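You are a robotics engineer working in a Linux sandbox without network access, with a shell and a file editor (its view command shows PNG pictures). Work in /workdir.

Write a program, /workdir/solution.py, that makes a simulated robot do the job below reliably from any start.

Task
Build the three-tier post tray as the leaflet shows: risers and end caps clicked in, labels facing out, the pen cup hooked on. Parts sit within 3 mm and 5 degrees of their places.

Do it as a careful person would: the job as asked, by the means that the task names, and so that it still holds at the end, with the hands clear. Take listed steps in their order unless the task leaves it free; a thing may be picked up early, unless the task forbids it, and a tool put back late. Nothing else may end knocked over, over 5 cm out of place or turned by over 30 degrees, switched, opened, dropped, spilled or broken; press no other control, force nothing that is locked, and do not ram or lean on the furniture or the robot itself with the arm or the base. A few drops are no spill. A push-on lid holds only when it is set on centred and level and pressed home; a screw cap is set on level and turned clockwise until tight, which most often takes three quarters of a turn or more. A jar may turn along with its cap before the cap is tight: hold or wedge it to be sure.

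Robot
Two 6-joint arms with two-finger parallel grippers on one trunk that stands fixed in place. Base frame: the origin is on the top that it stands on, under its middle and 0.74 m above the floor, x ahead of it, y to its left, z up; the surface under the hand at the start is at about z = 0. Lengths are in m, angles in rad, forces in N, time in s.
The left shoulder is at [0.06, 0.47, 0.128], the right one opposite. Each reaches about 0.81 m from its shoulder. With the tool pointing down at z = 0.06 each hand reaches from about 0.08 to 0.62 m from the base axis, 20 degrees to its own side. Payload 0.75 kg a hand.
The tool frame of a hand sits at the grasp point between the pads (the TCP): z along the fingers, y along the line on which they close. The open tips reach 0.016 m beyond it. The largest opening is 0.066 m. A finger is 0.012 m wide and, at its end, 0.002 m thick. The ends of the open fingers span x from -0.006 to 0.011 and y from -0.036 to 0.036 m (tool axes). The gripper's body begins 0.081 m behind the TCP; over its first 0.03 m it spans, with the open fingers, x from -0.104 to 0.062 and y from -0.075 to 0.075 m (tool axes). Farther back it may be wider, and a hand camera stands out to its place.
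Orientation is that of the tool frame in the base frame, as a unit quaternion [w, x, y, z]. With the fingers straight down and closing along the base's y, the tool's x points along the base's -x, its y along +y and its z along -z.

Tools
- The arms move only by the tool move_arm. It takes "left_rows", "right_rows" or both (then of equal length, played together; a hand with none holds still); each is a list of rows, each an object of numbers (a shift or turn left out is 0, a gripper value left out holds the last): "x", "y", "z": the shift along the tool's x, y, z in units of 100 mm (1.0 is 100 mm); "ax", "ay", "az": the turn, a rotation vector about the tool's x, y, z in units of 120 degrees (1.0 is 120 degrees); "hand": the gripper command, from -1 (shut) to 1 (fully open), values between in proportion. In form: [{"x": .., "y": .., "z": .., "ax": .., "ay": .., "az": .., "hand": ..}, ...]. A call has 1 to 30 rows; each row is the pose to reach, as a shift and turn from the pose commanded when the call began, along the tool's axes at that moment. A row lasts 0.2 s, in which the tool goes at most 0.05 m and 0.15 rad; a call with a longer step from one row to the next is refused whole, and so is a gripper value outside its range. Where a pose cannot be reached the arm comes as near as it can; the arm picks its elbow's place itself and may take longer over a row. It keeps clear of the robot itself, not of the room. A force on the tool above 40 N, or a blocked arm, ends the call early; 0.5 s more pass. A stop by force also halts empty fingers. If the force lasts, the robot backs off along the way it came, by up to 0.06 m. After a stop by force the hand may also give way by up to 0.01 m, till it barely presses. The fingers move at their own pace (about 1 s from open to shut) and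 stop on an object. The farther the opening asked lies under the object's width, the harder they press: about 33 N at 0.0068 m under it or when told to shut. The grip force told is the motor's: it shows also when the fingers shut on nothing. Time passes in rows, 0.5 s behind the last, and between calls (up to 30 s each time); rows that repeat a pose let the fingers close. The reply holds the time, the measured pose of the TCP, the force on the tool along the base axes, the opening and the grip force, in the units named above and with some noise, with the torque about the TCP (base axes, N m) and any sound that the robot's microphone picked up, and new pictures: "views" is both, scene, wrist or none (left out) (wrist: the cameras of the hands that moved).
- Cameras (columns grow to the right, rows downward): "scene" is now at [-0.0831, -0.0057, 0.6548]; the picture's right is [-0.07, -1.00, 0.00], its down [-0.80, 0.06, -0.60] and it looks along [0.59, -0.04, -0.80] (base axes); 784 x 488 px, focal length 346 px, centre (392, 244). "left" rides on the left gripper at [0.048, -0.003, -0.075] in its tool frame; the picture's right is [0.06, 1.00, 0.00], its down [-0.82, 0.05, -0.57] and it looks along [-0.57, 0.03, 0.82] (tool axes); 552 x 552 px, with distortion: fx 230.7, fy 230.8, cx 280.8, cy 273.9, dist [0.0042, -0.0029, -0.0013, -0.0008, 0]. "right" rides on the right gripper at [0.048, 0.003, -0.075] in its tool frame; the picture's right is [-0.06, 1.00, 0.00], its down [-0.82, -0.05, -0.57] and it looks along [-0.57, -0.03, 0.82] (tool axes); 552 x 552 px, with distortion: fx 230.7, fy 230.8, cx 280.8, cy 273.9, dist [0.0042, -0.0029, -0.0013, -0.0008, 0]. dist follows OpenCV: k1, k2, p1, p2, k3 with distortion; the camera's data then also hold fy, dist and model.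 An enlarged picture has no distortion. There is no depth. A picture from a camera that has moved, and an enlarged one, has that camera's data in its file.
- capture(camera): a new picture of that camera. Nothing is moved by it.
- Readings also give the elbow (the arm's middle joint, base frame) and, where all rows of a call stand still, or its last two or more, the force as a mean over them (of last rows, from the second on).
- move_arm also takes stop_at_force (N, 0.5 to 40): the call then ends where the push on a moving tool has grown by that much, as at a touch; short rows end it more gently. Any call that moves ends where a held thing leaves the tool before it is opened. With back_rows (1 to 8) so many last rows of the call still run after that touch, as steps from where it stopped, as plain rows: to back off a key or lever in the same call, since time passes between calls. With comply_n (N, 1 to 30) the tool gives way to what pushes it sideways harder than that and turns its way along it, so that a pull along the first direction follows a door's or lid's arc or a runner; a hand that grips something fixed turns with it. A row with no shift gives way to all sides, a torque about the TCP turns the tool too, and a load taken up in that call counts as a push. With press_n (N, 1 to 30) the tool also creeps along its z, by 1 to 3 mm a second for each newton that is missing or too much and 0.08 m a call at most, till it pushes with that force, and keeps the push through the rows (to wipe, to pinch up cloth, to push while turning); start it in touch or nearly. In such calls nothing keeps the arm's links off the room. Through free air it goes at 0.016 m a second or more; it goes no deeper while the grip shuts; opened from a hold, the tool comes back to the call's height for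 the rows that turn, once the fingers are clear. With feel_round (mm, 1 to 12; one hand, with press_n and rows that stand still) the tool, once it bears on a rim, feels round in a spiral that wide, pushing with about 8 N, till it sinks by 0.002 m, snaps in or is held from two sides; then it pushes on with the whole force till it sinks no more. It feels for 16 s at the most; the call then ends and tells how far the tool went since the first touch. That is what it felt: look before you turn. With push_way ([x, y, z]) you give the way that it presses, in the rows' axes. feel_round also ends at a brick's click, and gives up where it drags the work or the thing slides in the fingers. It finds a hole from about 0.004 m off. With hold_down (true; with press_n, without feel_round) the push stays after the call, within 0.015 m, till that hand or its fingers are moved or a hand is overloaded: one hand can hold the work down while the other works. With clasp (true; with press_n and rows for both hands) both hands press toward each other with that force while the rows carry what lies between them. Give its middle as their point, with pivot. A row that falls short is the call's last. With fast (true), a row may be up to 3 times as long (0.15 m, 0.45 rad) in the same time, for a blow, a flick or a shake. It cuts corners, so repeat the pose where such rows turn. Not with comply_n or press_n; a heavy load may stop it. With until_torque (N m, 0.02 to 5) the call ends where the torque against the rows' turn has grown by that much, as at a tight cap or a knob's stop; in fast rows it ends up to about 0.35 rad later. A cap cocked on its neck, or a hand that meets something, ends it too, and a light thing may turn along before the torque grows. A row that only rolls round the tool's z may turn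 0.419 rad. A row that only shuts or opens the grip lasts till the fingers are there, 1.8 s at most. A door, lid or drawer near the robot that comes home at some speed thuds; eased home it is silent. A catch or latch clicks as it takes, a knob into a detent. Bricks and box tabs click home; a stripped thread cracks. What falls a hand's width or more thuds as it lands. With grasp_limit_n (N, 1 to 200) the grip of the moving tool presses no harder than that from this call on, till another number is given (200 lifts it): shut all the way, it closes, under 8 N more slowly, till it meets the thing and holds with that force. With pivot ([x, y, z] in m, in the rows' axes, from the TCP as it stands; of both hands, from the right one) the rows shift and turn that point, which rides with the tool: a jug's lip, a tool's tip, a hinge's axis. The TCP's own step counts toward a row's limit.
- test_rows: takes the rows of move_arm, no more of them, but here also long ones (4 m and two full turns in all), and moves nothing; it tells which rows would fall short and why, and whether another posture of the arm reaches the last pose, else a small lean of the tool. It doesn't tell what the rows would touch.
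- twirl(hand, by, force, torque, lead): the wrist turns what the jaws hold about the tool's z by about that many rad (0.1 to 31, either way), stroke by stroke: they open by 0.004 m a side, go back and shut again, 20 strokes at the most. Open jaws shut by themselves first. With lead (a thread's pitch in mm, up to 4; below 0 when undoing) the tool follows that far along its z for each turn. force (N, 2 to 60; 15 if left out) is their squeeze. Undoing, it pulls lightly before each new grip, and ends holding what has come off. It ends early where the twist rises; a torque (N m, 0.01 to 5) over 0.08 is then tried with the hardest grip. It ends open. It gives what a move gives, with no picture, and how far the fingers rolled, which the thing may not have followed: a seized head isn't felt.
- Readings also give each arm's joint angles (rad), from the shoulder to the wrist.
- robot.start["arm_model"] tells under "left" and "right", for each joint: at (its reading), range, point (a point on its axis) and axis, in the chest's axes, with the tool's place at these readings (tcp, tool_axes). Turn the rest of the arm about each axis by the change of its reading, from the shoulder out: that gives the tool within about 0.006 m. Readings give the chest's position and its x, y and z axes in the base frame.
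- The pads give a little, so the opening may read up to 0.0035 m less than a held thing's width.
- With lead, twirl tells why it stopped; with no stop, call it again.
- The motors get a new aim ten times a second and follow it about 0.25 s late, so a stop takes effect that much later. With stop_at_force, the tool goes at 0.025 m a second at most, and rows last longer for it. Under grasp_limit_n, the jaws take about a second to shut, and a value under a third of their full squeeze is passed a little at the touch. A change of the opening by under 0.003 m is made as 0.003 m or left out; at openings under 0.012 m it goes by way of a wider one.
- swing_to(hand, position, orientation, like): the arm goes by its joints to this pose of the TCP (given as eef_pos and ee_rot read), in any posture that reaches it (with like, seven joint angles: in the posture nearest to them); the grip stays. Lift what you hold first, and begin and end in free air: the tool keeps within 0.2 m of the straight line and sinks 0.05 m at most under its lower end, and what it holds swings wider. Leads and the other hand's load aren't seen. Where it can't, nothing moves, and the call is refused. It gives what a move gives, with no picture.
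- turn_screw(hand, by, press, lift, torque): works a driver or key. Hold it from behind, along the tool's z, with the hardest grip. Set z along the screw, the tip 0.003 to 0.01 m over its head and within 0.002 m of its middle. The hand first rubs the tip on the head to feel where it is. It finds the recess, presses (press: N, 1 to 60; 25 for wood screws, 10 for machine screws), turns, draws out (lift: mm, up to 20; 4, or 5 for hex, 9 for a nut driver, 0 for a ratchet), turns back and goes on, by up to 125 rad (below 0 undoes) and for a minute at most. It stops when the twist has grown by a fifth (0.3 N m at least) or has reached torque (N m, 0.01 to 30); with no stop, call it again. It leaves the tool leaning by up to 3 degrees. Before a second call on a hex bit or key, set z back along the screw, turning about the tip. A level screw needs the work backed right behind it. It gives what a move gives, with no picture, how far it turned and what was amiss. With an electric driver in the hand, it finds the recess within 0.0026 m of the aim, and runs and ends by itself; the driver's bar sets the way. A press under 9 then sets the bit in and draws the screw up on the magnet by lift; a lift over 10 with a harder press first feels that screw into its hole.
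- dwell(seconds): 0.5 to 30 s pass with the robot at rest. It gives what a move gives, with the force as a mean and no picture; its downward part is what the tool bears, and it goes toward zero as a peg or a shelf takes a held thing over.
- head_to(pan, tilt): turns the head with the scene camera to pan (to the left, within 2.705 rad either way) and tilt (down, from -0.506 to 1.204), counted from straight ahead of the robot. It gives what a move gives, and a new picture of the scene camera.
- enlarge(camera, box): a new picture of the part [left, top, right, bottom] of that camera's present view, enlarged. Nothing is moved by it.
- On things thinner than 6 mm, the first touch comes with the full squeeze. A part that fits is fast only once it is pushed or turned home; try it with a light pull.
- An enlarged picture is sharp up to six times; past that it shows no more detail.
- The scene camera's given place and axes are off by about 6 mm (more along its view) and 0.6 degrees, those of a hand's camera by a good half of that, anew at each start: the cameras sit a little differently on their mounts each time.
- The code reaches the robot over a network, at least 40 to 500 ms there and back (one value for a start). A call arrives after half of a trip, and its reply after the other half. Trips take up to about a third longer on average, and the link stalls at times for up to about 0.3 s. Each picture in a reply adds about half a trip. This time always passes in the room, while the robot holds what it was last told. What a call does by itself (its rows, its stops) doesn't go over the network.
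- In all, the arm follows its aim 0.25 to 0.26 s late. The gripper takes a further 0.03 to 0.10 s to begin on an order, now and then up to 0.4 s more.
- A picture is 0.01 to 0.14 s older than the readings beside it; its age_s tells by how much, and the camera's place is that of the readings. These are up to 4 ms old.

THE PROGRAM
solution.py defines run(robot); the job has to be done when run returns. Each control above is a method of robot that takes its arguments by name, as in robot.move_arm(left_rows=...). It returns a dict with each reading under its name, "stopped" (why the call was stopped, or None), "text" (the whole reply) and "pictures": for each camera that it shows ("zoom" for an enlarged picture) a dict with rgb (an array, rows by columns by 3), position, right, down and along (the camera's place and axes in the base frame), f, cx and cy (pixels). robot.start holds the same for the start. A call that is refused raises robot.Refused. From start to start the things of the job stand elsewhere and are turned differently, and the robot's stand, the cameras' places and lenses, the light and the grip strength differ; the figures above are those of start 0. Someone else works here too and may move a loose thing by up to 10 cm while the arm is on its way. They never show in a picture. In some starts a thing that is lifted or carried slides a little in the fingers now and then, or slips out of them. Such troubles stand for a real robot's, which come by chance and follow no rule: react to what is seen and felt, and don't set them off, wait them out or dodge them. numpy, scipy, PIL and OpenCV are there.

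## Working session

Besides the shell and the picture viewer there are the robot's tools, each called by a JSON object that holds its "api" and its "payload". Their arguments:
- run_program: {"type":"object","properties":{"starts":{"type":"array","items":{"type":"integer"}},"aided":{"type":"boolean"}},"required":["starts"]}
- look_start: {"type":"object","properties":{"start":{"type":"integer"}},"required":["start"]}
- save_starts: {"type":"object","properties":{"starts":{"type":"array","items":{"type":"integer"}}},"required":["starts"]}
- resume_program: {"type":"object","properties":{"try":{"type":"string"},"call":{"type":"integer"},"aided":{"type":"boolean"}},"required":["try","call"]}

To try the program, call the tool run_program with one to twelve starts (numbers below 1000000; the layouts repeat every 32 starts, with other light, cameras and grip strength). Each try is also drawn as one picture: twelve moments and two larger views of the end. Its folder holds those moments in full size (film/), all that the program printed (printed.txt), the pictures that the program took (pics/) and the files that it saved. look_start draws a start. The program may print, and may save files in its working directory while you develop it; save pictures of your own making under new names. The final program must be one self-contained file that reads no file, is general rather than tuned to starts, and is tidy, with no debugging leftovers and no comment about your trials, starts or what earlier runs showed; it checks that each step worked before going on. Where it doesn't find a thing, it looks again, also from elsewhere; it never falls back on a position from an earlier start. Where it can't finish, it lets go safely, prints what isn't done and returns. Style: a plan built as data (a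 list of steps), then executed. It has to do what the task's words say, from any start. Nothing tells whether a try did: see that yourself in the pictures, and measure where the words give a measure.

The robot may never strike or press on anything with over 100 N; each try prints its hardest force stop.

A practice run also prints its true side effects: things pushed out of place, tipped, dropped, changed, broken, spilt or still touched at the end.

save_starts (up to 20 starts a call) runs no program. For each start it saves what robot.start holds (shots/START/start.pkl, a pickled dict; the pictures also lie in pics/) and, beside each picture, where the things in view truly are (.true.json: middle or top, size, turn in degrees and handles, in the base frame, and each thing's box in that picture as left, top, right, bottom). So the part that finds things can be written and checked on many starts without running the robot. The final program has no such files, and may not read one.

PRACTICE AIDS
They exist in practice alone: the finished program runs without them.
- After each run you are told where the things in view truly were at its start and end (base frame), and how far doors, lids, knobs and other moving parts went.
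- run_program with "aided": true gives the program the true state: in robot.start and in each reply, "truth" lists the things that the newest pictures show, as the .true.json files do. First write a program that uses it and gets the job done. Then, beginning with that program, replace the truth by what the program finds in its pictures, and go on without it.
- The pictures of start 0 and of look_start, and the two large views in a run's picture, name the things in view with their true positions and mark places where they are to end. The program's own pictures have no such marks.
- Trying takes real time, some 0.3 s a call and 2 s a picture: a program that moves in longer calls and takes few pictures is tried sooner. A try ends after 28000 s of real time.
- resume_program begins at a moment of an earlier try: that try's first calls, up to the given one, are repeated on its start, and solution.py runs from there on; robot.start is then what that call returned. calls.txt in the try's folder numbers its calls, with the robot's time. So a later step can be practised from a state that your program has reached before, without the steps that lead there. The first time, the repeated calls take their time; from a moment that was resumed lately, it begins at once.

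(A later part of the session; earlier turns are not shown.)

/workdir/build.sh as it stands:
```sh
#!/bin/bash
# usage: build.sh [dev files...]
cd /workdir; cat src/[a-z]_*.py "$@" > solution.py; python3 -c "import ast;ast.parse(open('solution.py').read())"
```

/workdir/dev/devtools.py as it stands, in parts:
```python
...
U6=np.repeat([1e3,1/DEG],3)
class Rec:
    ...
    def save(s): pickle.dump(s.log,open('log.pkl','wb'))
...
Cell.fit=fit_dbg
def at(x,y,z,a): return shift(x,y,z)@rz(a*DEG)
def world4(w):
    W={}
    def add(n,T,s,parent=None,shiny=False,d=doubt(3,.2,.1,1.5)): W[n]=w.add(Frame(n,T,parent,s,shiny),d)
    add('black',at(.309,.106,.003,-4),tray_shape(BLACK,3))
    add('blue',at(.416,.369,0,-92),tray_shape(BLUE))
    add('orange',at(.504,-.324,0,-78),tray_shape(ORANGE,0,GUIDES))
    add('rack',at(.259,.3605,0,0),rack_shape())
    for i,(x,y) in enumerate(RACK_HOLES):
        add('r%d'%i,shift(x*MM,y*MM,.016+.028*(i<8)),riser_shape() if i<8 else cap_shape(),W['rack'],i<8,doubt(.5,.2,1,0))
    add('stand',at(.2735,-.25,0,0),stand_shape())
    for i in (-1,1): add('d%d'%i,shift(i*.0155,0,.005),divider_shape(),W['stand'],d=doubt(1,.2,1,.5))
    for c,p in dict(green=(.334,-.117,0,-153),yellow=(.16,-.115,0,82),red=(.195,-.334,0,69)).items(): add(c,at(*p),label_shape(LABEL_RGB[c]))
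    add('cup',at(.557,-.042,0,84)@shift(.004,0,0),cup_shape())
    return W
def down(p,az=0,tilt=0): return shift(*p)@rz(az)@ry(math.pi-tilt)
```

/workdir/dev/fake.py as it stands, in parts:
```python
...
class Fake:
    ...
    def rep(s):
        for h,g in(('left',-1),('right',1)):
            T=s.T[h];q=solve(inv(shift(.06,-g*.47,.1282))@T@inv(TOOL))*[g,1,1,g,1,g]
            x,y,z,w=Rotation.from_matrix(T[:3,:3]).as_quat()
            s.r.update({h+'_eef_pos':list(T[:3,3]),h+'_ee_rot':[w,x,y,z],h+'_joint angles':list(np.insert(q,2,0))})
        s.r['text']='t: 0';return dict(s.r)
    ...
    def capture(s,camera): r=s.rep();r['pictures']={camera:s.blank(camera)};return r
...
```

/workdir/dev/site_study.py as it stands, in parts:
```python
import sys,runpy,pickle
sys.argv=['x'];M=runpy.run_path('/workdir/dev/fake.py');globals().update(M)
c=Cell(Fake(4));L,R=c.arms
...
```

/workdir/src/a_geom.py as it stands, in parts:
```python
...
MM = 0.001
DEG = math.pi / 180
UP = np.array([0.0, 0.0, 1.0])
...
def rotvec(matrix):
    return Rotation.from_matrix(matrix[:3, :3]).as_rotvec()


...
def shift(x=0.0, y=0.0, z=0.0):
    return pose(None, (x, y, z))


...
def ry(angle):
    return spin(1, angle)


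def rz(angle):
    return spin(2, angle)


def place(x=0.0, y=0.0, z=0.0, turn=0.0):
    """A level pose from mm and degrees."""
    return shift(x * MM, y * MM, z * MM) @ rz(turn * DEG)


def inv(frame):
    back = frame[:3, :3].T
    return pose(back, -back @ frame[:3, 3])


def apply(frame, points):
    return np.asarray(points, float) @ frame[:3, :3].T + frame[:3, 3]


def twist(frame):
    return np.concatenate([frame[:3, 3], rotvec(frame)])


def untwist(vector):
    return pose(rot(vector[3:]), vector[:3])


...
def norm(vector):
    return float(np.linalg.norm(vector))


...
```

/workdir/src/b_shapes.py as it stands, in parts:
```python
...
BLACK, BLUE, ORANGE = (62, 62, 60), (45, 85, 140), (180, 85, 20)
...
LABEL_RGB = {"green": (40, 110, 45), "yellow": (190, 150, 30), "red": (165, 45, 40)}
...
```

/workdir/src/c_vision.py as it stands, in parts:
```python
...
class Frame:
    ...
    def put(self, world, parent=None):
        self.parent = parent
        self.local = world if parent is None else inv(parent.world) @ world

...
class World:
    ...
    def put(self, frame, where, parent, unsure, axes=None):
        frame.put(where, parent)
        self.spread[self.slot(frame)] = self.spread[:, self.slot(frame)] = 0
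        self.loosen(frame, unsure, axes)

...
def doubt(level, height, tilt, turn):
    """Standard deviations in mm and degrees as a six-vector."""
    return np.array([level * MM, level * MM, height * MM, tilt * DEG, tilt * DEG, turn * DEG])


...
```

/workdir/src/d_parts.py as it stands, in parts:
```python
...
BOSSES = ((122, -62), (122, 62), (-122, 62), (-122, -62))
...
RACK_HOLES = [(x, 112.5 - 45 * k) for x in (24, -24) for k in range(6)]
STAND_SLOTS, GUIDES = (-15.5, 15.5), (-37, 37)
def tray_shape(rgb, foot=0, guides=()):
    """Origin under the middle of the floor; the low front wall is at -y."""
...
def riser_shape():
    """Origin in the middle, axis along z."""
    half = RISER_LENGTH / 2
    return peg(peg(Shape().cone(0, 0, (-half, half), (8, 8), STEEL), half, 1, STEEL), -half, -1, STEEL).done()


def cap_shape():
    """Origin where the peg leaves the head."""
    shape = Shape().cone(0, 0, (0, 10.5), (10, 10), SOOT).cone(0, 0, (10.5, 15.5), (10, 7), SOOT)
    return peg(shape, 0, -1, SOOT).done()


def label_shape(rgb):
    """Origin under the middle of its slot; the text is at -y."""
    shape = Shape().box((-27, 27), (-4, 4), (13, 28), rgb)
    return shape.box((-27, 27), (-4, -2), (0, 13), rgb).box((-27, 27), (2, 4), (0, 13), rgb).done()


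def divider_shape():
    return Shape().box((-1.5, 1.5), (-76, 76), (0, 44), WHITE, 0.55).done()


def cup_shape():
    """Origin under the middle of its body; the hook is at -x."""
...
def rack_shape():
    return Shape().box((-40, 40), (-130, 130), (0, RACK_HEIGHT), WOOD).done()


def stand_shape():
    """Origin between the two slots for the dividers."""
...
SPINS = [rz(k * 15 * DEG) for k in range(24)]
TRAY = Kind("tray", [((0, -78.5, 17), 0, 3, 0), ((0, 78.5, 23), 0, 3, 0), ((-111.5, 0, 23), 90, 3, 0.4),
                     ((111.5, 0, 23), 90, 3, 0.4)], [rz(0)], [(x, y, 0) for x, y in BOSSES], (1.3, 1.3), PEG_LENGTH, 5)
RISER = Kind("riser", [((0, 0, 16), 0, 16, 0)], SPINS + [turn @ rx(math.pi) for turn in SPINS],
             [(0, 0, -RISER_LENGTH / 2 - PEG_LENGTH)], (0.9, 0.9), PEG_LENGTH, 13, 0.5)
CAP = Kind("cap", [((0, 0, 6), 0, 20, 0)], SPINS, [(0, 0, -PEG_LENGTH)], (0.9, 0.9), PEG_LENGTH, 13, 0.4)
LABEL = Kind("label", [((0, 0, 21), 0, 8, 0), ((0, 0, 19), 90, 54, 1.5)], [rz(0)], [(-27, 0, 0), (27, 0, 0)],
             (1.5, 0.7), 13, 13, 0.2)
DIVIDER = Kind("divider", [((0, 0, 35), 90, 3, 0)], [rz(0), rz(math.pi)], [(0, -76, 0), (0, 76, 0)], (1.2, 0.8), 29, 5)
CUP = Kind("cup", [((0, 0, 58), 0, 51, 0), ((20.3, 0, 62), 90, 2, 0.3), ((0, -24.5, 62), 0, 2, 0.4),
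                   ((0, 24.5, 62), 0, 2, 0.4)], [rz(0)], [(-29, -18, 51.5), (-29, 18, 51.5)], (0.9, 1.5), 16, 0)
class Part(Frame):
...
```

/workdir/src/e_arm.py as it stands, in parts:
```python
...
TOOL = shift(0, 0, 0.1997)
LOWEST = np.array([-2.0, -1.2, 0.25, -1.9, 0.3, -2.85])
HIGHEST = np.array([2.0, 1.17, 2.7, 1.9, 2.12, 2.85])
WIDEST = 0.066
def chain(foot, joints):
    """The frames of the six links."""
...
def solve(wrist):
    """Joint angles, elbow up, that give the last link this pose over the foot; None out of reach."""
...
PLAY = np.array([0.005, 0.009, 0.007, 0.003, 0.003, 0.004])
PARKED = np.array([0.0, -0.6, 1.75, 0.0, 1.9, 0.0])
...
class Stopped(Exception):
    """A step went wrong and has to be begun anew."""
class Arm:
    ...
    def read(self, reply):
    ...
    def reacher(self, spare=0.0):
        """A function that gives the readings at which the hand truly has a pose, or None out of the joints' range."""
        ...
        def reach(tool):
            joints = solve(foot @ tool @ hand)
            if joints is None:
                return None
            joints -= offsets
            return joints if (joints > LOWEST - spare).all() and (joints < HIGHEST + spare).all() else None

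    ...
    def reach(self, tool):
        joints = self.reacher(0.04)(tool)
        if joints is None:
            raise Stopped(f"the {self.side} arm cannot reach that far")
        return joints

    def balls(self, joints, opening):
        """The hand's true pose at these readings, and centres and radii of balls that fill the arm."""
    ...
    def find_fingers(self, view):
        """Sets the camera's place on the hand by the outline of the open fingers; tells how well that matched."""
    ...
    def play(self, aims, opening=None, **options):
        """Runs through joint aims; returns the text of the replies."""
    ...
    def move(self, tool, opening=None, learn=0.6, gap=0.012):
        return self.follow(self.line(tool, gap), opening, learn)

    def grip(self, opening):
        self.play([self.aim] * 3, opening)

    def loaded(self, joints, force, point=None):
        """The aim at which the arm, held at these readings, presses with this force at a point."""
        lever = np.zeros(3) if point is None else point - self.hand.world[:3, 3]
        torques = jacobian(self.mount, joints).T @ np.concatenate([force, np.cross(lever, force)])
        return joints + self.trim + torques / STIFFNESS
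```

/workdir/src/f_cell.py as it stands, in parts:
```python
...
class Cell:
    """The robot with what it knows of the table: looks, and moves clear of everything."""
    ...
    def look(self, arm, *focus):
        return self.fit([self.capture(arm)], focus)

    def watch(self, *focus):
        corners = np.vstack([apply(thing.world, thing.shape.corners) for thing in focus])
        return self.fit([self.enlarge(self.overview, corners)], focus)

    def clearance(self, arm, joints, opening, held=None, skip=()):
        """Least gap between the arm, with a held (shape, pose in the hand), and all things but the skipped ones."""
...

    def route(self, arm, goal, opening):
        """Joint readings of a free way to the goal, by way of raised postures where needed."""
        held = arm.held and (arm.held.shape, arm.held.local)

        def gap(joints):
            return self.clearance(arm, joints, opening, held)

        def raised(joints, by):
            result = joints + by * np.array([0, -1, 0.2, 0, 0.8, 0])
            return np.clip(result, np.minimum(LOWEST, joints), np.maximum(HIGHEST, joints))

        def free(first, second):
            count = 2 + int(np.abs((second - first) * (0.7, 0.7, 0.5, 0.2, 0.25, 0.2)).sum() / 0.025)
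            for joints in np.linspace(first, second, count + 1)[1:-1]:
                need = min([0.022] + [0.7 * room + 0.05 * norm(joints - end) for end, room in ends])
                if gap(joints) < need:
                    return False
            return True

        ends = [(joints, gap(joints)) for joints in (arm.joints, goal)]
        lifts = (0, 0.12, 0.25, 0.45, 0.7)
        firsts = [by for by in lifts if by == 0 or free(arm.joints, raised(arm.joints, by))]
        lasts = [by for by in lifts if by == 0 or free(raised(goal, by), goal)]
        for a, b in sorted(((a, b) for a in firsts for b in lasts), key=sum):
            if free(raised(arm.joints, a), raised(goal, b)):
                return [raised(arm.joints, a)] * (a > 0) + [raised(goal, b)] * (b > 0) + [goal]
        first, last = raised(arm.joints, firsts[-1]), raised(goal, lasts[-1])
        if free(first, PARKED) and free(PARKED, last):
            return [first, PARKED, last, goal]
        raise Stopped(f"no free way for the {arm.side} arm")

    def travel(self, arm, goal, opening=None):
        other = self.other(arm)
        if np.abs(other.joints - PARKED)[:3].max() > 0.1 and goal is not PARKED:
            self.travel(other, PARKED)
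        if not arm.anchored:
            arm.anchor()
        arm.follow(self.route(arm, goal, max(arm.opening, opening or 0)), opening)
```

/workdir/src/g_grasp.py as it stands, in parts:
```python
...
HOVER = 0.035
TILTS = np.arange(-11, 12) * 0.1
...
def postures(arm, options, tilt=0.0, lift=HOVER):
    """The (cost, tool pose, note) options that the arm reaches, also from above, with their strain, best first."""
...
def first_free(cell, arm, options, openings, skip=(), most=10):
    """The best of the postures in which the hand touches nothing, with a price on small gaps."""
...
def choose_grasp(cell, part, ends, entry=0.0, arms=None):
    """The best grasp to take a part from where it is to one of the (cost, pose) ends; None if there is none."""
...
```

```bash
cd /workdir; cat > src/h_skills.py <<'E'

# ---------------------------------------------------------------- taking, fitting and pressing parts

def settle(arm, goal, keys=((0, 0, 0),), slack=(1.3, 1.3), axes=np.eye(4), tries=6):
    """Corrects the hand until the key points (in its frame) lie within the slack (mm along the axes) of the goal's."""
    for attempt in range(tries + 1):
        miss = (apply(arm.hand.world, keys) - apply(goal, keys)) @ axes[:3, :3] / MM
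        good = np.linalg.norm(miss[:, :2] / slack, axis=1).max() < 1 and np.abs(miss[:, 2]).max() < 2
        if good and norm(rotvec(inv(goal) @ arm.hand.world)) < 1.2 * DEG:
            return True
        if attempt < tries:
            arm.move(goal, learn=0.8 if np.abs(miss).max() > 4 else 0.5)
    return False


def take(cell, part, grasp):
    """Grips the part, lifts it and looks how it lies in the hand."""
    arm, world = grasp.arm, cell.world

    def goal(height):
        return shift(z=height) @ part.world @ grasp.start @ grasp.tool

    cell.travel(arm, arm.reach(goal(HOVER)), grasp.opening)
    print("  hover", cell.look(arm, part))
    settle(arm, goal(0.018), slack=(2, 2), tries=3)
    print("  near", cell.look(arm, part))
    settle(arm, goal(0), slack=(1.5, 1.5), tries=3)
    print("  at", cell.look(arm, part), twist(inv(arm.hand.world) @ goal(0)) * U6)
    off = twist(inv(arm.hand.world) @ goal(0)) * (1, 0, 1, 0, 1, 0)
    arm.grip(0)
    print("  grip", arm.opening, arm.squeeze)
    heavy = 3 if part.kind is TRAY else 1
    world.put(part, arm.hand.world @ untwist(off) @ inv(grasp.tool), arm.hand,
              np.array([0.8 * MM, 0.3 * MM, 0.8 * MM, 0.5 * DEG, 1.2 * DEG, 0.5 * DEG]) * heavy, arm.hand.world)
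    arm.held = part
    arm.move(shift(z=HOVER) @ arm.hand.world, learn=0.8)
    print("  lifted", cell.look(arm, part), twist(part.local @ grasp.tool) * U6, arm.opening)


def let_go(cell, grasp, part, carrier):
    arm = grasp.arm
    arm.grip(grasp.opening)
    arm.held = None
    cell.world.put(part, part.world, carrier, doubt(1.2, 1.5, 1.2, 0.8))
    arm.move(shift(z=HOVER) @ arm.hand.world)


def misfit(part, carrier, seat):
    """Where the part's key points are from their seats, in mm along the carrier's axes."""
    keys = np.array(part.kind.keys) * MM
    misses = [apply(inv(carrier.world) @ part.world @ turn, keys) - apply(seat, keys) for turn in part.kind.turns[::24 if len(part.kind.turns) > 2 else 1]]
    return min(misses, key=norm) / MM


def insert(cell, part, grasp, carrier, seat):
    """Lowers the held part into its seat on the carrier; tells whether it clicked."""
    arm, kind = grasp.arm, part.kind
    entry = kind.entry * MM
    options = [(0, carrier.world @ seat @ turn @ grasp.tool, turn) for turn in kind.turns]
    chosen = first_free(cell, arm, postures(arm, options, kind.tilt, entry + 0.015),
                        [grasp.opening, grasp.width + 0.004], [part])
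    if not chosen:
        raise Stopped(f"no room for the hand where the {part.name} goes")

    def goal(height):
        return carrier.world @ shift(z=height) @ seat @ chosen[2] @ inv(part.local)

    def line_up(height, wider):
        return settle(arm, goal(height), apply(part.local, np.array(kind.keys) * MM), np.multiply(kind.slack, wider),
                      carrier.world, 3 if wider > 1 else 7)

    def observe():
        print("  look", cell.look(arm, part, carrier), misfit(part, carrier, seat).ravel())
        if kind in (TRAY, CUP, DIVIDER):
            print("  watch", cell.watch(part, carrier), misfit(part, carrier, seat).ravel())

    cell.travel(arm, arm.reach(goal(entry + (0.025 if kind is TRAY else 0.015))))
    observe()
    for attempt in range(4):
        line_up(entry + 0.007, 2)
        observe()
        print("  lined", line_up(entry + 0.0035, 1), misfit(part, carrier, seat).ravel())
        for depth in (0.001, 0.006):
            arm.move(goal(entry - depth), learn=0, gap=0.003)
            print("  down", misfit(part, carrier, seat).ravel(), arm.force)
        if misfit(part, carrier, seat)[:, 2].max() < kind.entry - 3:
            break
        observe()
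    else:
        raise Stopped(f"the {part.name} does not go in")
    text = arm.move(goal(-0.002), learn=0, gap=0.004)
    print("  home", misfit(part, carrier, seat).ravel(), arm.force)
    observe()
    if kind.push and "snap" not in text:
        joints = arm.joints
        text += arm.play([arm.loaded(joints, -UP * kind.push * k) for k in (0.3, 0.6, 0.8, 1, 1)])
        print("  pushed", misfit(part, carrier, seat).ravel(), arm.force)
        arm.play([arm.joints + arm.trim] * 2)
    return "snap" in text


def press(cell, thing, point, opening, force=30, tilt=0.0, turns=SPINS):
    """Presses straight down with the fingertips on a point of a thing; tells whether that clicked."""
    best = None
    for arm in cell.arms:
        options = []
        for slant in TILTS[11:20]:
            tips = shift(-0.0012 - 0.004 * min(slant / 0.15, 1), 0, -0.0167)
            options += [(0, thing.world @ local, local) for turn in turns
                        for local in [shift(*point) @ turn @ ry(math.pi - slant) @ tips]]
        found = first_free(cell, arm, [(cost, tool, note, arm.reach(shift(z=0.004) @ tool), above) for
                                       cost, tool, note, _, above in postures(arm, options, tilt, 0.02)[:10]],
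                           [opening], [thing])
        if found and (not best or found[0] < best[0]):
            best = found[0], arm, found[2]
    if not best:
        raise Stopped(f"no hand gets at the {thing.name}")
    _, arm, local = best
    tips = [(0, 0, 0.0167)]
    cell.travel(arm, arm.reach(shift(z=0.02) @ thing.world @ local), opening + 0.008 * (opening > 0))
    print("  press look", cell.look(arm, thing))
    settle(arm, shift(z=0.014 if opening else 0.005) @ thing.world @ local, tips, (1, 1))
    arm.move(shift(z=0.003 if opening else 0) @ thing.world @ local, learn=0, gap=0.004)
    if opening:
        arm.grip(opening - 0.001)
    joints, text = arm.reach(thing.world @ local), ""
    for push in (5, 12, 18, 24, force):
        text += arm.play([arm.loaded(joints, -UP * push, apply(thing.world, point))] * 2)
        print("  press", push, (apply(arm.hand.world, tips[0]) - apply(thing.world @ local, tips[0])) / MM, arm.force, arm.opening)
    arm.play([arm.joints + arm.trim] * 2)
    arm.move(shift(z=0.025) @ thing.world @ local, opening + 0.008 * (opening > 0))
    return "snap" in text


def set_down(cell, part, grasp, where, carrier=None):
    arm = grasp.arm

    def goal(height):
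        return shift(z=height) @ where @ inv(part.local)

    cell.travel(arm, arm.reach(goal(0.025)))
    print("  look", cell.look(arm, part))
    settle(arm, goal(0.01), slack=(3, 3), tries=2)
    arm.move(goal(-0.002), learn=0, gap=0.004)
    let_go(cell, grasp, part, carrier)
E
python3 - <<'E'
s=open('/workdir/dev/devtools.py').read()
a=s.index('def at(x,y,z,a)')
s=s[:a]+'''def at(x,y,z,a): return shift(x,y,z)@rz(a*DEG)
def world4(w):
    W={}
    def add(n,T,s,parent=None,kind=None,d=doubt(3,.2,.1,1.5)):
        f=Part(n,kind,s);f.local,f.parent=T,parent;W[n]=w.add(f,d)
    add('black',at(.309,.106,.003,-4),tray_shape(BLACK,3),kind=TRAY)
    add('blue',at(.416,.369,0,-92),tray_shape(BLUE),kind=TRAY)
    add('orange',at(.504,-.324,0,-78),tray_shape(ORANGE,0,GUIDES),kind=TRAY)
    add('rack',at(.259,.3605,0,0),rack_shape())
    for i,(x,y) in enumerate(RACK_HOLES):
        add('r%d'%i,shift(x*MM,y*MM,.016+.028*(i<8)),riser_shape() if i<8 else cap_shape(),W['rack'],RISER if i<8 else CAP,doubt(.5,.2,1,0))
    add('stand',at(.2735,-.25,0,0),stand_shape())
    for i in (-1,1): add('d%d'%i,shift(i*.0155,0,.005),divider_shape(),W['stand'],DIVIDER,doubt(1,.2,1,.5))
    for c,p in dict(green=(.334,-.117,0,-153),yellow=(.16,-.115,0,82),red=(.195,-.334,0,69)).items(): add(c,at(*p),label_shape(LABEL_RGB[c]),kind=LABEL)
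    add('cup',at(.557,-.042,0,84)@shift(.004,0,0),cup_shape(),kind=CUP)
    return W
def down(p,az=0,tilt=0): return shift(*p)@rz(az)@ry(math.pi-tilt)
import builtins
def _f(x):
    if isinstance(x,float): return round(float(x),4)
    if isinstance(x,(list,tuple)): return [_f(k) if not isinstance(k,float) else round(float(k),2) for k in x]
    if isinstance(x,np.ndarray) and x.dtype.kind=='f': return '['+' '.join('%.1f'%k for k in x.ravel())+']'
    return x
def print(*a): builtins.print(*[_f(x) for x in a],flush=True)
'''
open('/workdir/dev/devtools.py','w').write(s)
s=open('/workdir/dev/fake.py').read()
s=s.replace("s.T={}\n","s.T={};s.q={}\n").replace("T=s.T[h];q=solve(inv(shift(.06,-g*.47,.1282))@T@inv(TOOL))*[g,1,1,g,1,g]\n","F=shift(.06,-g*.47,.1282);a=solve(inv(F)@s.T[h]@inv(TOOL))+[0,.012,.008,0,0,0];q=s.q[h]=np.clip(s.q.get(h,a),a-PLAY,a+PLAY);T=chain(F,q)[-1]@TOOL;q=q*[g,1,1,g,1,g]\n")
open('/workdir/dev/fake.py','w').write(s)
E
cat > dev/x4.py <<'E'
def run(robot):
    robot=Rec(robot)
    try: main(robot)
    except Stopped as e: print('STOP',e)
    finally: robot.save()
def main(robot):
    c=Cell(robot);L,R=c.arms;W=world4(c.world);w=c.world
    for a in c.arms: c.travel(a,PARKED,WIDEST)
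    print(c.fit([c.capture()],[W['black'],W['blue']]))
    print(c.watch(W['black'],W['rack']),c.watch(W['stand'],W['orange']))
    for a in c.arms:
        m,T=a.find_fingers(c.capture(a));print('fingers',m,twist(inv(a.lens)@T)*U6);a.camera.local=T
    def grab(p,end,entry=0):
        t=time.time();g=choose_grasp(c,p,[(0,end)],entry)
        print('==',p.name,'call',robot.n,g and (g.arm.side,twist(g.tool)*U6,g.cost),time.time()-t)
        take(c,p,g);return g
    def fit(n,car,seat):
        p,car=W[n],W[car];g=grab(p,car.world@seat,p.kind.entry*MM)
        snap=insert(c,p,g,car,seat);let_go(c,g,p,car);print('  snap',snap,c.look(g.arm,p),misfit(p,car,seat))
        if p.kind is RISER and not snap: print('  pressed',press(c,p,(0,0,.028 if p.world[2,2]>0 else -.028),.008),c.look(g.arm,p),misfit(p,car,seat))
        if p.kind is CAP and not snap: print('  pressed',press(c,p,(0,0,.0155),0))
        if p.kind is LABEL and not snap: print('  pressed',press(c,p,(0,0,.028),0,20))
        if p.kind is TRAY:
            c.travel(g.arm,PARKED);print(c.watch(p,car),misfit(p,car,seat))
            for x,y in BOSSES[::2]: print('  pressed',press(c,p,np.array([x,y,32])*MM,.012,25))
        if p.kind is not RISER: 
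            for a in c.arms: c.travel(a,PARKED)
            print(c.watch(p),misfit(p,car,seat))
    site=place(235,40,3,-30)
    g=grab(W['black'],site);set_down(c,W['black'],g,site);print(c.look(g.arm,W['black']),twist(W['black'].world)*U6)
    for k,n in enumerate(('r5','r4','r3','r2')): fit(n,'black',place(*BOSSES[k],60))
    fit('green','black',place(0,-78.5,9))
    fit('blue','black',place(z=88))
    for k,n in enumerate(('r1','r0','r7','r6')): fit(n,'blue',place(*BOSSES[k],60))
    fit('yellow','blue',place(0,-78.5,9))
    fit('orange','blue',place(z=88))
    fit('red','orange',place(0,-78.5,9))
    fit('d1','orange',place(-37,0,3));fit('d-1','orange',place(37,0,3))
    fit('cup','orange',place(135.8,0,32-67.4))
    for k in range(4): fit('r%d'%(8+k),'orange',place(*BOSSES[k],32))
E
./build.sh dev/devtools.py dev/x4.py; time python3 dev/fake.py 4 2>&1 | grep -A30 -E "Traceback|STOP" | tail -20;
```

```text
STOP no free way for the left arm
real	0m20.725s
user	0m26.674s
sys	0m0.458s
```

```bash
cd /workdir; python3 dev/fake.py 4 2>&1 | grep -E "==|STOP|snap" | tail -20;
```

```text
== black call 9 ['left', '[0.4 78.5 27.0 -0.0 -174.3 -0.0]', 0.71] 0.0965
== r5 call 25 ['left', '[0.0 0.0 16.0 0.0 157.1 0.0]', 0.88] 0.5
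  snap False [[19.84, 0.0]] [-10.2 6.1 -26.4]
== r4 call 62 ['left', '[0.0 0.0 16.0 0.0 162.8 0.0]', 0.79] 0.6777
  snap False [[16.24, 0.0]] [-9.1 4.4 -21.0]
== r3 call 99 ['left', '[0.0 0.0 16.0 0.0 162.8 0.0]', 0.8] 1.2061
STOP no free way for the left arm
```

```bash
cd /workdir; python3 - <<'E'
s=open('src/h_skills.py').read()
s=s.replace('''def let_go(cell, grasp, part, carrier):
    arm = grasp.arm
    arm.grip(grasp.opening)
    arm.held = None
    cell.world.put(part, part.world, carrier, doubt(1.2, 1.5, 1.2, 0.8))
    arm.move(shift(z=HOVER) @ arm.hand.world)
''','''def let_go(cell, grasp, part, where, carrier):
    arm = grasp.arm
    arm.grip(grasp.opening)
    arm.held = None
    cell.world.put(part, where, carrier, doubt(1.2, 1.5, 1.2, 0.8))
    arm.move(shift(z=HOVER) @ where @ grasp.tool)
''').replace("let_go(cell, grasp, part, carrier)\n","let_go(cell, grasp, part, where, carrier)\n")
s=s.replace('''        arm.play([arm.joints + arm.trim] * 2)
    return "snap" in text


def press''','''        arm.play([arm.joints + arm.trim] * 2)
    let_go(cell, grasp, part, carrier.world @ seat @ chosen[2], carrier)
    return "snap" in text


def press''')
open('src/h_skills.py','w').write(s)
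s=open('dev/x4.py').read().replace("let_go(c,g,p,car);","")
open('dev/x4.py','w').write(s)
E
./build.sh dev/devtools.py dev/x4.py; python3 dev/fake.py 4 2>&1 | grep -E -A12 "Traceback|==|STOP" | grep -v "^  [a-z]\|^--" | tail -30;
```

```text
== black call 9 ['left', '[0.4 78.5 27.0 -0.0 -174.3 -0.0]', 0.71] 0.1056
[[115.45, 0.0]] [235.0 40.0 3.0 0.0 0.0 -30.0]
== r5 call 25 ['left', '[0.0 0.0 16.0 0.0 157.1 0.0]', 0.89] 0.5014
== r4 call 62 ['left', '[0.0 0.0 16.0 0.0 162.8 0.0]', 0.79] 0.6451
== r3 call 99 ['left', '[0.0 0.0 16.0 0.0 162.8 0.0]', 0.8] 0.8725
STOP no free way for the left arm
```

```bash
cd /workdir; python3 - <<'E'
s=open('src/f_cell.py').read()
a=s.index('    def route(');b=s.index('    def travel(')
s=s[:a]+'''    def route(self, arm, goal, opening):
        """Joint readings of a free way to the goal, by way of raised postures where needed."""
        held, reach = arm.held and (arm.held.shape, arm.held.local), arm.reacher(0.04)

        def gap(joints):
            return self.clearance(arm, joints, opening, held)

        def free(first, second):
            count = 2 + int(np.abs((second - first) * (0.7, 0.7, 0.5, 0.2, 0.25, 0.2)).sum() / 0.025)
            return all(gap(joints) >= min([0.022] + [room - 0.3 * abs(room) - 0.001 + 0.03 * norm(joints - end)
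                                                     for end, room in ends])
                       for joints in np.linspace(first, second, count + 1)[1:])

        def ladder(joints):
            """Postures one above the other: straight up as far as the arm reaches, then leaning back."""
            rungs = [joints]
            for rise in (0.035, 0.04, 0.05, 0.06, 0.07):
                upright = reach(shift(z=rise) @ arm.balls(rungs[-1], 0)[0])
                back = np.clip(rungs[-1] + rise * np.array([0, -2.5, 0.5, 0, 2, 0]), LOWEST - 0.04, HIGHEST + 0.04)
                tries = [back] if upright is None or upright[2] < 0.6 else [upright, back]
                rung = next((rung for rung in tries if free(rungs[-1], rung)), None)
                if rung is None:
                    break
                rungs.append(rung)
            return rungs

        ends = [(joints, gap(joints)) for joints in (arm.joints, goal)]
        if free(arm.joints, goal):
            return [goal]
        ups, downs = ladder(arm.joints), ladder(goal)
        for a, b in sorted(np.ndindex(len(ups), len(downs)), key=sum)[1:]:
            if free(ups[a], downs[b]):
                return ups[1:a + 1] + downs[b::-1]
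        if free(ups[-1], PARKED) and free(PARKED, downs[-1]):
            return ups[1:] + [PARKED] + downs[::-1]
        raise Stopped(f"no free way for the {arm.side} arm")

'''+s[b:]
open('src/f_cell.py','w').write(s)
E
./build.sh dev/devtools.py dev/x4.py; time python3 dev/fake.py 4 2>&1 | grep -E -A12 "Traceback|==|STOP" | grep -v "^  [a-z]\|^--\|^\[" | tail -30;
```

```text
== black call 9 ['left', '[0.4 78.5 27.0 -0.0 -174.3 -0.0]', 0.71] 0.0995
== r5 call 25 ['left', '[0.0 0.0 16.0 0.0 157.1 0.0]', 0.89] 0.5058
== r4 call 63 ['left', '[0.0 0.0 16.0 0.0 162.8 0.0]', 0.79] 0.6542
== r3 call 100 ['left', '[0.0 0.0 16.0 0.0 162.8 0.0]', 0.8] 0.8373
== r2 call 140 ['left', '[0.0 0.0 16.0 0.0 162.8 0.0]', 0.84] 1.1585
STOP no hand gets at the r2
real	0m25.246s
user	0m36.864s
sys	0m0.488s
```

```bash
cd /workdir; sed -i 's/site=place(235,40,3,-30)/site=place(265,30,3,-25)/' dev/x4.py; ./build.sh dev/devtools.py dev/x4.py; time python3 dev/fake.py 4 2>&1 | grep -E -A12 "Traceback|==|STOP" | grep -v "^  [a-z]\|^--\|^\[" | tail -30;
```

```text
== black call 9 ['left', '[0.4 78.5 27.0 -0.0 -174.3 -0.0]', 0.72] 0.0741
== r5 call 25 ['left', '[0.0 0.0 16.0 0.0 151.4 0.0]', 0.93] 0.2124
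== r4 call 64 ['left', '[0.0 0.0 16.0 0.0 162.8 0.0]', 0.81] 0.643
== r3 call 101 ['left', '[0.0 0.0 16.0 0.0 162.8 0.0]', 0.8] 0.6669
== r2 call 140 ['left', '[0.0 0.0 16.0 0.0 162.8 0.0]', 0.8] 0.5378
== green call 181 None 0.3906
Traceback (most recent call last):
  File "/workdir/dev/fake.py", line 36, in <module>
    os.chdir('/tmp/fk');M['run'](Fake(int(sys.argv[1])))
                        ~~~~~~~~^^^^^^^^^^^^^^^^^^^^^^^^
  File "/workdir/solution.py", line 1380, in run
    try: main(robot)
         ~~~~^^^^^^^
  File "/workdir/solution.py", line 1409, in main
    fit('green','black',place(0,-78.5,9))
    ~~~^^^^^^^^^^^^^^^^^^^^^^^^^^^^^^^^^^
  File "/workdir/solution.py", line 1395, in fit
    p,car=W[n],W[car];g=grab(p,car.world@seat,p.kind.entry*MM)
                        ~~~~^^^^^^^^^^^^^^^^^^^^^^^^^^^^^^^^^^
real	0m18.903s
user	0m30.299s
sys	0m0.420s
```

```bash
cd /workdir; python3 - <<'E'
s=open('dev/x4.py').read()
g="    fit('green','black',place(0,-78.5,9))\n";y="    fit('yellow','blue',place(0,-78.5,9))\n"
s=s.replace(g,'').replace(y,'')
s=s.replace("    for k,n in enumerate(('r5'",g+"    for k,n in enumerate(('r5'").replace("    for k,n in enumerate(('r1'",y+"    for k,n in enumerate(('r1'")
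open('dev/x4.py','w').write(s)
E
./build.sh dev/devtools.py dev/x4.py; time python3 dev/fake.py 4 2>&1 | grep -E -A12 "Traceback|==|STOP" | grep -v "^  [a-z]\|^--\|^\[" | tail -30;
```

```text
== black call 9 ['left', '[0.4 78.5 27.0 -0.0 -174.3 -0.0]', 0.72] 0.0743
== green call 25 None 0.5231
Traceback (most recent call last):
  File "/workdir/dev/fake.py", line 36, in <module>
    os.chdir('/tmp/fk');M['run'](Fake(int(sys.argv[1])))
                        ~~~~~~~~^^^^^^^^^^^^^^^^^^^^^^^^
  File "/workdir/solution.py", line 1380, in run
    try: main(robot)
         ~~~~^^^^^^^
  File "/workdir/solution.py", line 1408, in main
    fit('green','black',place(0,-78.5,9))
    ~~~^^^^^^^^^^^^^^^^^^^^^^^^^^^^^^^^^^
  File "/workdir/solution.py", line 1395, in fit
    p,car=W[n],W[car];g=grab(p,car.world@seat,p.kind.entry*MM)
                        ~~~~^^^^^^^^^^^^^^^^^^^^^^^^^^^^^^^^^^
real	0m3.234s
user	0m5.130s
sys	0m0.101s
```

```bash
cd /workdir; sed -i 's/site=place(265,30,3,-25)/site=place(262,58,3,-25)/' dev/x4.py; ./build.sh dev/devtools.py dev/x4.py; time python3 dev/fake.py 4 2>&1 | grep -E -A12 "Traceback|==|STOP" | grep -v "^  [a-z]\|^--\|^\[" | tail -30;
```

```text
== black call 9 ['left', '[0.4 78.5 27.0 -0.0 -174.3 -0.0]', 0.71] 0.0712
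== green call 25 ['right', '[-0.0 -7.0 31.7 -111.2 111.2 28.4]', 4.4] 0.6614
== r5 call 66 ['left', '[0.0 0.0 16.0 0.0 157.1 0.0]', 0.87] 0.4087
== r4 call 103 ['left', '[0.0 0.0 16.0 0.0 162.8 0.0]', 0.79] 0.5159
== r3 call 140 ['left', '[0.0 0.0 16.0 0.0 162.8 0.0]', 0.8] 0.6369
== r2 call 180 ['left', '[0.0 0.0 16.0 0.0 162.8 0.0]', 0.8] 0.5747
== blue call 219 ['left', '[-0.4 78.5 27.0 0.0 174.3 0.0]', 0.68] 0.0691
== yellow call 276 ['right', '[-0.4 0.0 25.0 0.0 174.3 0.0]', 1.06] 0.0779
== r1 call 314 ['left', '[0.0 0.0 16.0 0.0 145.6 0.0]', 0.92] 0.3427
== r0 call 351 ['left', '[0.0 0.0 16.0 0.0 151.4 0.0]', 0.79] 0.4103
== r7 call 391 ['left', '[0.0 0.0 16.0 0.0 157.1 0.0]', 0.76] 0.2823
== r6 call 430 ['left', '[0.0 0.0 16.0 0.0 157.1 0.0]', 0.81] 0.681
== orange call 471 ['right', '[111.5 -1.2 26.8 -118.0 118.0 17.8]', 2.02] 0.3007
== red call 528 ['right', '[0.8 0.0 29.0 -0.0 -174.3 -0.0]', 1.81] 0.0681
== d1 call 565 ['right', '[-0.0 -1.9 38.5 -111.2 111.2 28.4]', 1.76] 0.0867
== d-1 call 596 ['right', '[-0.0 -1.9 38.5 -111.2 111.2 28.4]', 1.57] 0.086
== cup call 627 None 0.1912
Traceback (most recent call last):
  File "/workdir/dev/fake.py", line 36, in <module>
    os.chdir('/tmp/fk');M['run'](Fake(int(sys.argv[1])))
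                        ~~~~~~~~^^^^^^^^^^^^^^^^^^^^^^^^
  File "/workdir/solution.py", line 1380, in run
    try: main(robot)
         ~~~~^^^^^^^
  File "/workdir/solution.py", line 1416, in main
    fit('cup','orange',place(135.8,0,32-67.4))
    ~~~^^^^^^^^^^^^^^^^^^^^^^^^^^^^^^^^^^^^^^^
  File "/workdir/solution.py", line 1395, in fit
    p,car=W[n],W[car];g=grab(p,car.world@seat,p.kind.entry*MM)
                        ~~~~^^^^^^^^^^^^^^^^^^^^^^^^^^^^^^^^^^
real	1m8.360s
user	1m51.829s
sys	0m1.246s
```

```bash
cd /workdir; python3 - <<'E'
s=open('dev/x4.py').read()
g="    fit('cup','orange',place(135.8,0,32-67.4))\n"
s=s.replace(g,'')
open('dev/x4.py','w').write(s)
E
./build.sh dev/devtools.py dev/x4.py
```

```text
(no output)
```

{"api": "run_program", "payload": {"starts": [4]}}

```text
start 4: the program ran to its end; ended at 144 s after 119 calls; force stops 0; side effects: tower riser6 is still touched; picture: runs/010_start4/film.png
truly, at the start (base frame, m): black bottom tray middle [0.309, 0.106, 0.018], turned -4.0 degrees; blue middle tray middle [0.416, 0.369, 0.016], turned -92.0 degrees; orange top tray middle [0.504, -0.324, 0.016], turned -78.0 degrees; green label middle [0.334, -0.117, 0.014], turned -153.0 degrees; yellow label middle [0.16, -0.115, 0.014], turned 82.0 degrees; red label middle [0.195, -0.334, 0.014], turned 69.0 degrees; white divider middle [0.258, -0.25, 0.027], turned 0.0 degrees; white divider middle [0.289, -0.25, 0.027], turned 0.0 degrees; grey pen cup middle [0.557, -0.042, 0.035], turned 84.0 degrees; silver riser middle [0.283, 0.473, 0.044], turned -90.0 degrees; silver riser middle [0.283, 0.428, 0.044], turned -90.0 degrees; silver riser middle [0.283, 0.383, 0.044], turned -90.0 degrees; silver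 riser middle [0.283, 0.338, 0.044], turned -90.0 degrees; silver riser middle [0.283, 0.293, 0.044], turned -90.0 degrees; silver riser middle [0.283, 0.248, 0.044], turned -90.0 degrees; silver riser middle [0.235, 0.473, 0.044], turned -90.0 degrees
truly, at the end (base frame, m): black bottom tray middle [0.267, 0.059, 0.018], turned -26.0 degrees; blue middle tray middle [0.416, 0.369, 0.016], turned -92.0 degrees; orange top tray middle [0.504, -0.324, 0.016], turned -78.0 degrees; green label middle [0.233, -0.012, 0.025], turned -26.0 degrees; yellow label middle [0.16, -0.115, 0.014], turned 82.0 degrees; red label middle [0.195, -0.334, 0.014], turned 69.0 degrees; white divider middle [0.258, -0.25, 0.027], turned 0.0 degrees; white divider middle [0.289, -0.25, 0.027], turned 0.0 degrees; grey pen cup middle [0.557, -0.042, 0.035], turned 84.0 degrees; silver riser middle [0.283, 0.473, 0.044], turned -90.0 degrees; silver riser middle [0.283, 0.428, 0.044], turned -90.0 degrees; silver riser middle [0.283, 0.383, 0.044], turned -90.0 degrees; silver riser middle [0.283, 0.338, 0.044], turned -90.0 degrees; silver riser middle [0.283, 0.293, 0.044], turned -90.0 degrees; silver riser middle [0.349, -0.052, 0.077], turned -43.0 degrees; silver riser middle [0.235, 0.473, 0.044], turned -90.0 degrees
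 0.63]]
  near [[115.46, 0.66]]
  at [[113.45, 0.67]] [-0.7 -0.3 1.5 -0.1 0.1 0.1]
  grip 0.0032 33.3
  lifted [[52.3, 0.32]] [1.8 -0.8 5.6 -4.5 2.6 -1.4] 0.0046
  look [[80.64, 0.25]]
[[145.36, 0.68]] [264.1 58.5 2.6 -0.5 -0.6 -26.2]
== green call 26 ['left', '[-0.0 -7.0 31.7 -111.2 111.2 28.4]', 5.04] 0.7513
  hover [[65.73, 0.86]]
  near [[75.78, 0.86]]
  at [[84.49, 0.85]] [-4.0 0.4 -2.9 -0.2 -0.8 -0.1]
  grip 0.053 32.6
  lifted [[64.49, 0.91]] [-2.5 0.0 -3.0 -0.0 -1.1 -0.1] 0.053
  look [[43.04, 0.22], [201.05, 0.59]] [0.5 -3.7 30.7 0.5 -4.0 32.7]
  look [[43.87, 0.24], [209.04, 0.55]] [-0.2 0.5 20.3 -0.2 0.3 20.3]
  lined False [1.2 -1.0 17.6 1.2 -1.3 17.9]
  down [-0.5 -1.1 13.2 -0.5 -1.3 13.2] [0.4 -3.7 2.2]
  down [0.0 -0.2 7.8 0.0 -0.2 7.8] [0.2 -3.7 2.1]
  home [1.2 -0.1 1.0 1.2 -0.0 1.2] [0.4 -8.1 6.7]
  look [[38.68, 0.3], [163.27, 0.42]] [1.4 -0.2 1.0 1.4 0.0 1.2]
  pushed [0.5 -0.8 1.5 0.5 -0.2 0.8] [-0.8 9.6 13.3]
  snap False [[39.23, 0.27]] [0.3 0.5 -1.8 0.3 0.7 -1.6]
  press look [[35.89, 0.52]]
  press 5 [0.5 -1.6 2.4] [-1.6 5.5 7.1] 0.0
  press 12 [0.3 -1.5 2.3] [-1.8 3.3 15.6] 0.0
  press 18 [0.2 -1.6 2.3] [0.7 1.2 22.8] 0.0
  press 24 [0.2 -1.7 2.3] [1.8 -3.9 31.0] 0.0
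  press 20 [0.2 -1.6 2.3] [0.4 -2.7 27.7] 0.0
  pressed False
[[43.48, 0.23]] [0.6 0.4 -1.2 0.6 0.8 -1.6]
== r5 call 77 ['left', '[0.0 0.0 16.0 0.0 157.1 0.0]', 0.89] 0.3963
  hover [[19.6, 0.58]]
  near [[26.0, 0.61]]
  at [[33.68, 0.57]] [-0.4 0.3 -1.1 -0.1 -0.2 -0.1]
  grip 0.0144 32.8
  lifted [[24.72, 0.61]] [-0.4 -0.0 -0.6 -0.3 0.0 0.1] 0.0144
  look [[24.72, 0.52], [112.85, 0.81]] [-2.5 4.1 19.2]
  look [[24.72, 0.54], [110.85, 0.8]] [0.2 1.1 17.9]
  lined True [0.2 -0.3 14.4]
  down [1.5 -1.6 14.4] [1.1 -0.6 2.1]
  down [2.9 -2.2 9.7] [2.2 -4.2 6.4]
  look [[24.72, 0.56], [109.52, 0.81]] [2.8 -2.4 9.8]
  look [[24.32, 0.54], [108.53, 0.81]] [-0.3 0.3 14.6]
  lined True [-0.3 0.3 14.6]
  down [0.4 -0.4 11.7] [2.6 -5.0 0.6]
  down [1.2 -1.3 8.9] [0.0 -0.2 2.1]
  look [[24.32, 0.52], [110.86, 0.79]] [1.0 -1.3 8.9]
  look [[24.72, 0.57], [109.2, 0.81]] [-0.5 -1.3 17.2]
  lined True [-0.1 0.1 13.9]
  down [-0.7 0.2 13.8] [-1.4 2.8 -0.3]
  down [-0.5 -0.2 9.8] [0.1 3.0 1.5]
  look [[24.32, 0.56], [109.88, 0.81]] [-0.2 0.1 9.8]
  look [[24.72, 0.55], [111.23, 0.82]] [-0.6 1.4 16.5]
  lined True [-0.4 -0.5 15.6]
  down [1.8 -1.3 15.9] [0.7 -1.8 0.8]
  down [2.7 -0.9 13.4] [0.2 -1.5 1.9]
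  look [[24.72, 0.58], [109.56, 0.81]] [2.7 -0.8 13.4]
STOP the r5 does not go in
```

```bash
cd /workdir; ls; ls src dev runs; wc -l src/*.py; cat build.sh
```

```text
build.sh
dev
pics
runs
shots
solution.py
src
start0
dev:
D.pkl
base0.py
devtools.py
fake.py
fing.py
finger.npy
hands.pkl
k1.py
lib.py
mont.py
mounts.npy
p1_geom.py
p2_shapes.py
p4_vision.py
parts_cal.py
site_study.py
t1.py
t2.py
t3.py
t4.py
t5.py
t6.py
t7.py
t8.py
x1.py
x2.py
x3.py
x4.py

runs:
002_start4
004_start4
005_start36
005_start4
006_start4
007_start4
008_start4
009_start4
010_start4

src:
a_geom.py
b_shapes.py
c_vision.py
d_parts.py
e_arm.py
f_cell.py
g_grasp.py
h_skills.py
  104 src/a_geom.py
  139 src/b_shapes.py
  303 src/c_vision.py
  114 src/d_parts.py
  277 src/e_arm.py
  145 src/f_cell.py
   86 src/g_grasp.py
  146 src/h_skills.py
 1314 total
#!/bin/bash
# usage: build.sh [dev files...]
cd /workdir; cat src/[a-z]_*.py "$@" > solution.py; python3 -c "import ast;ast.parse(open('solution.py').read())"
```

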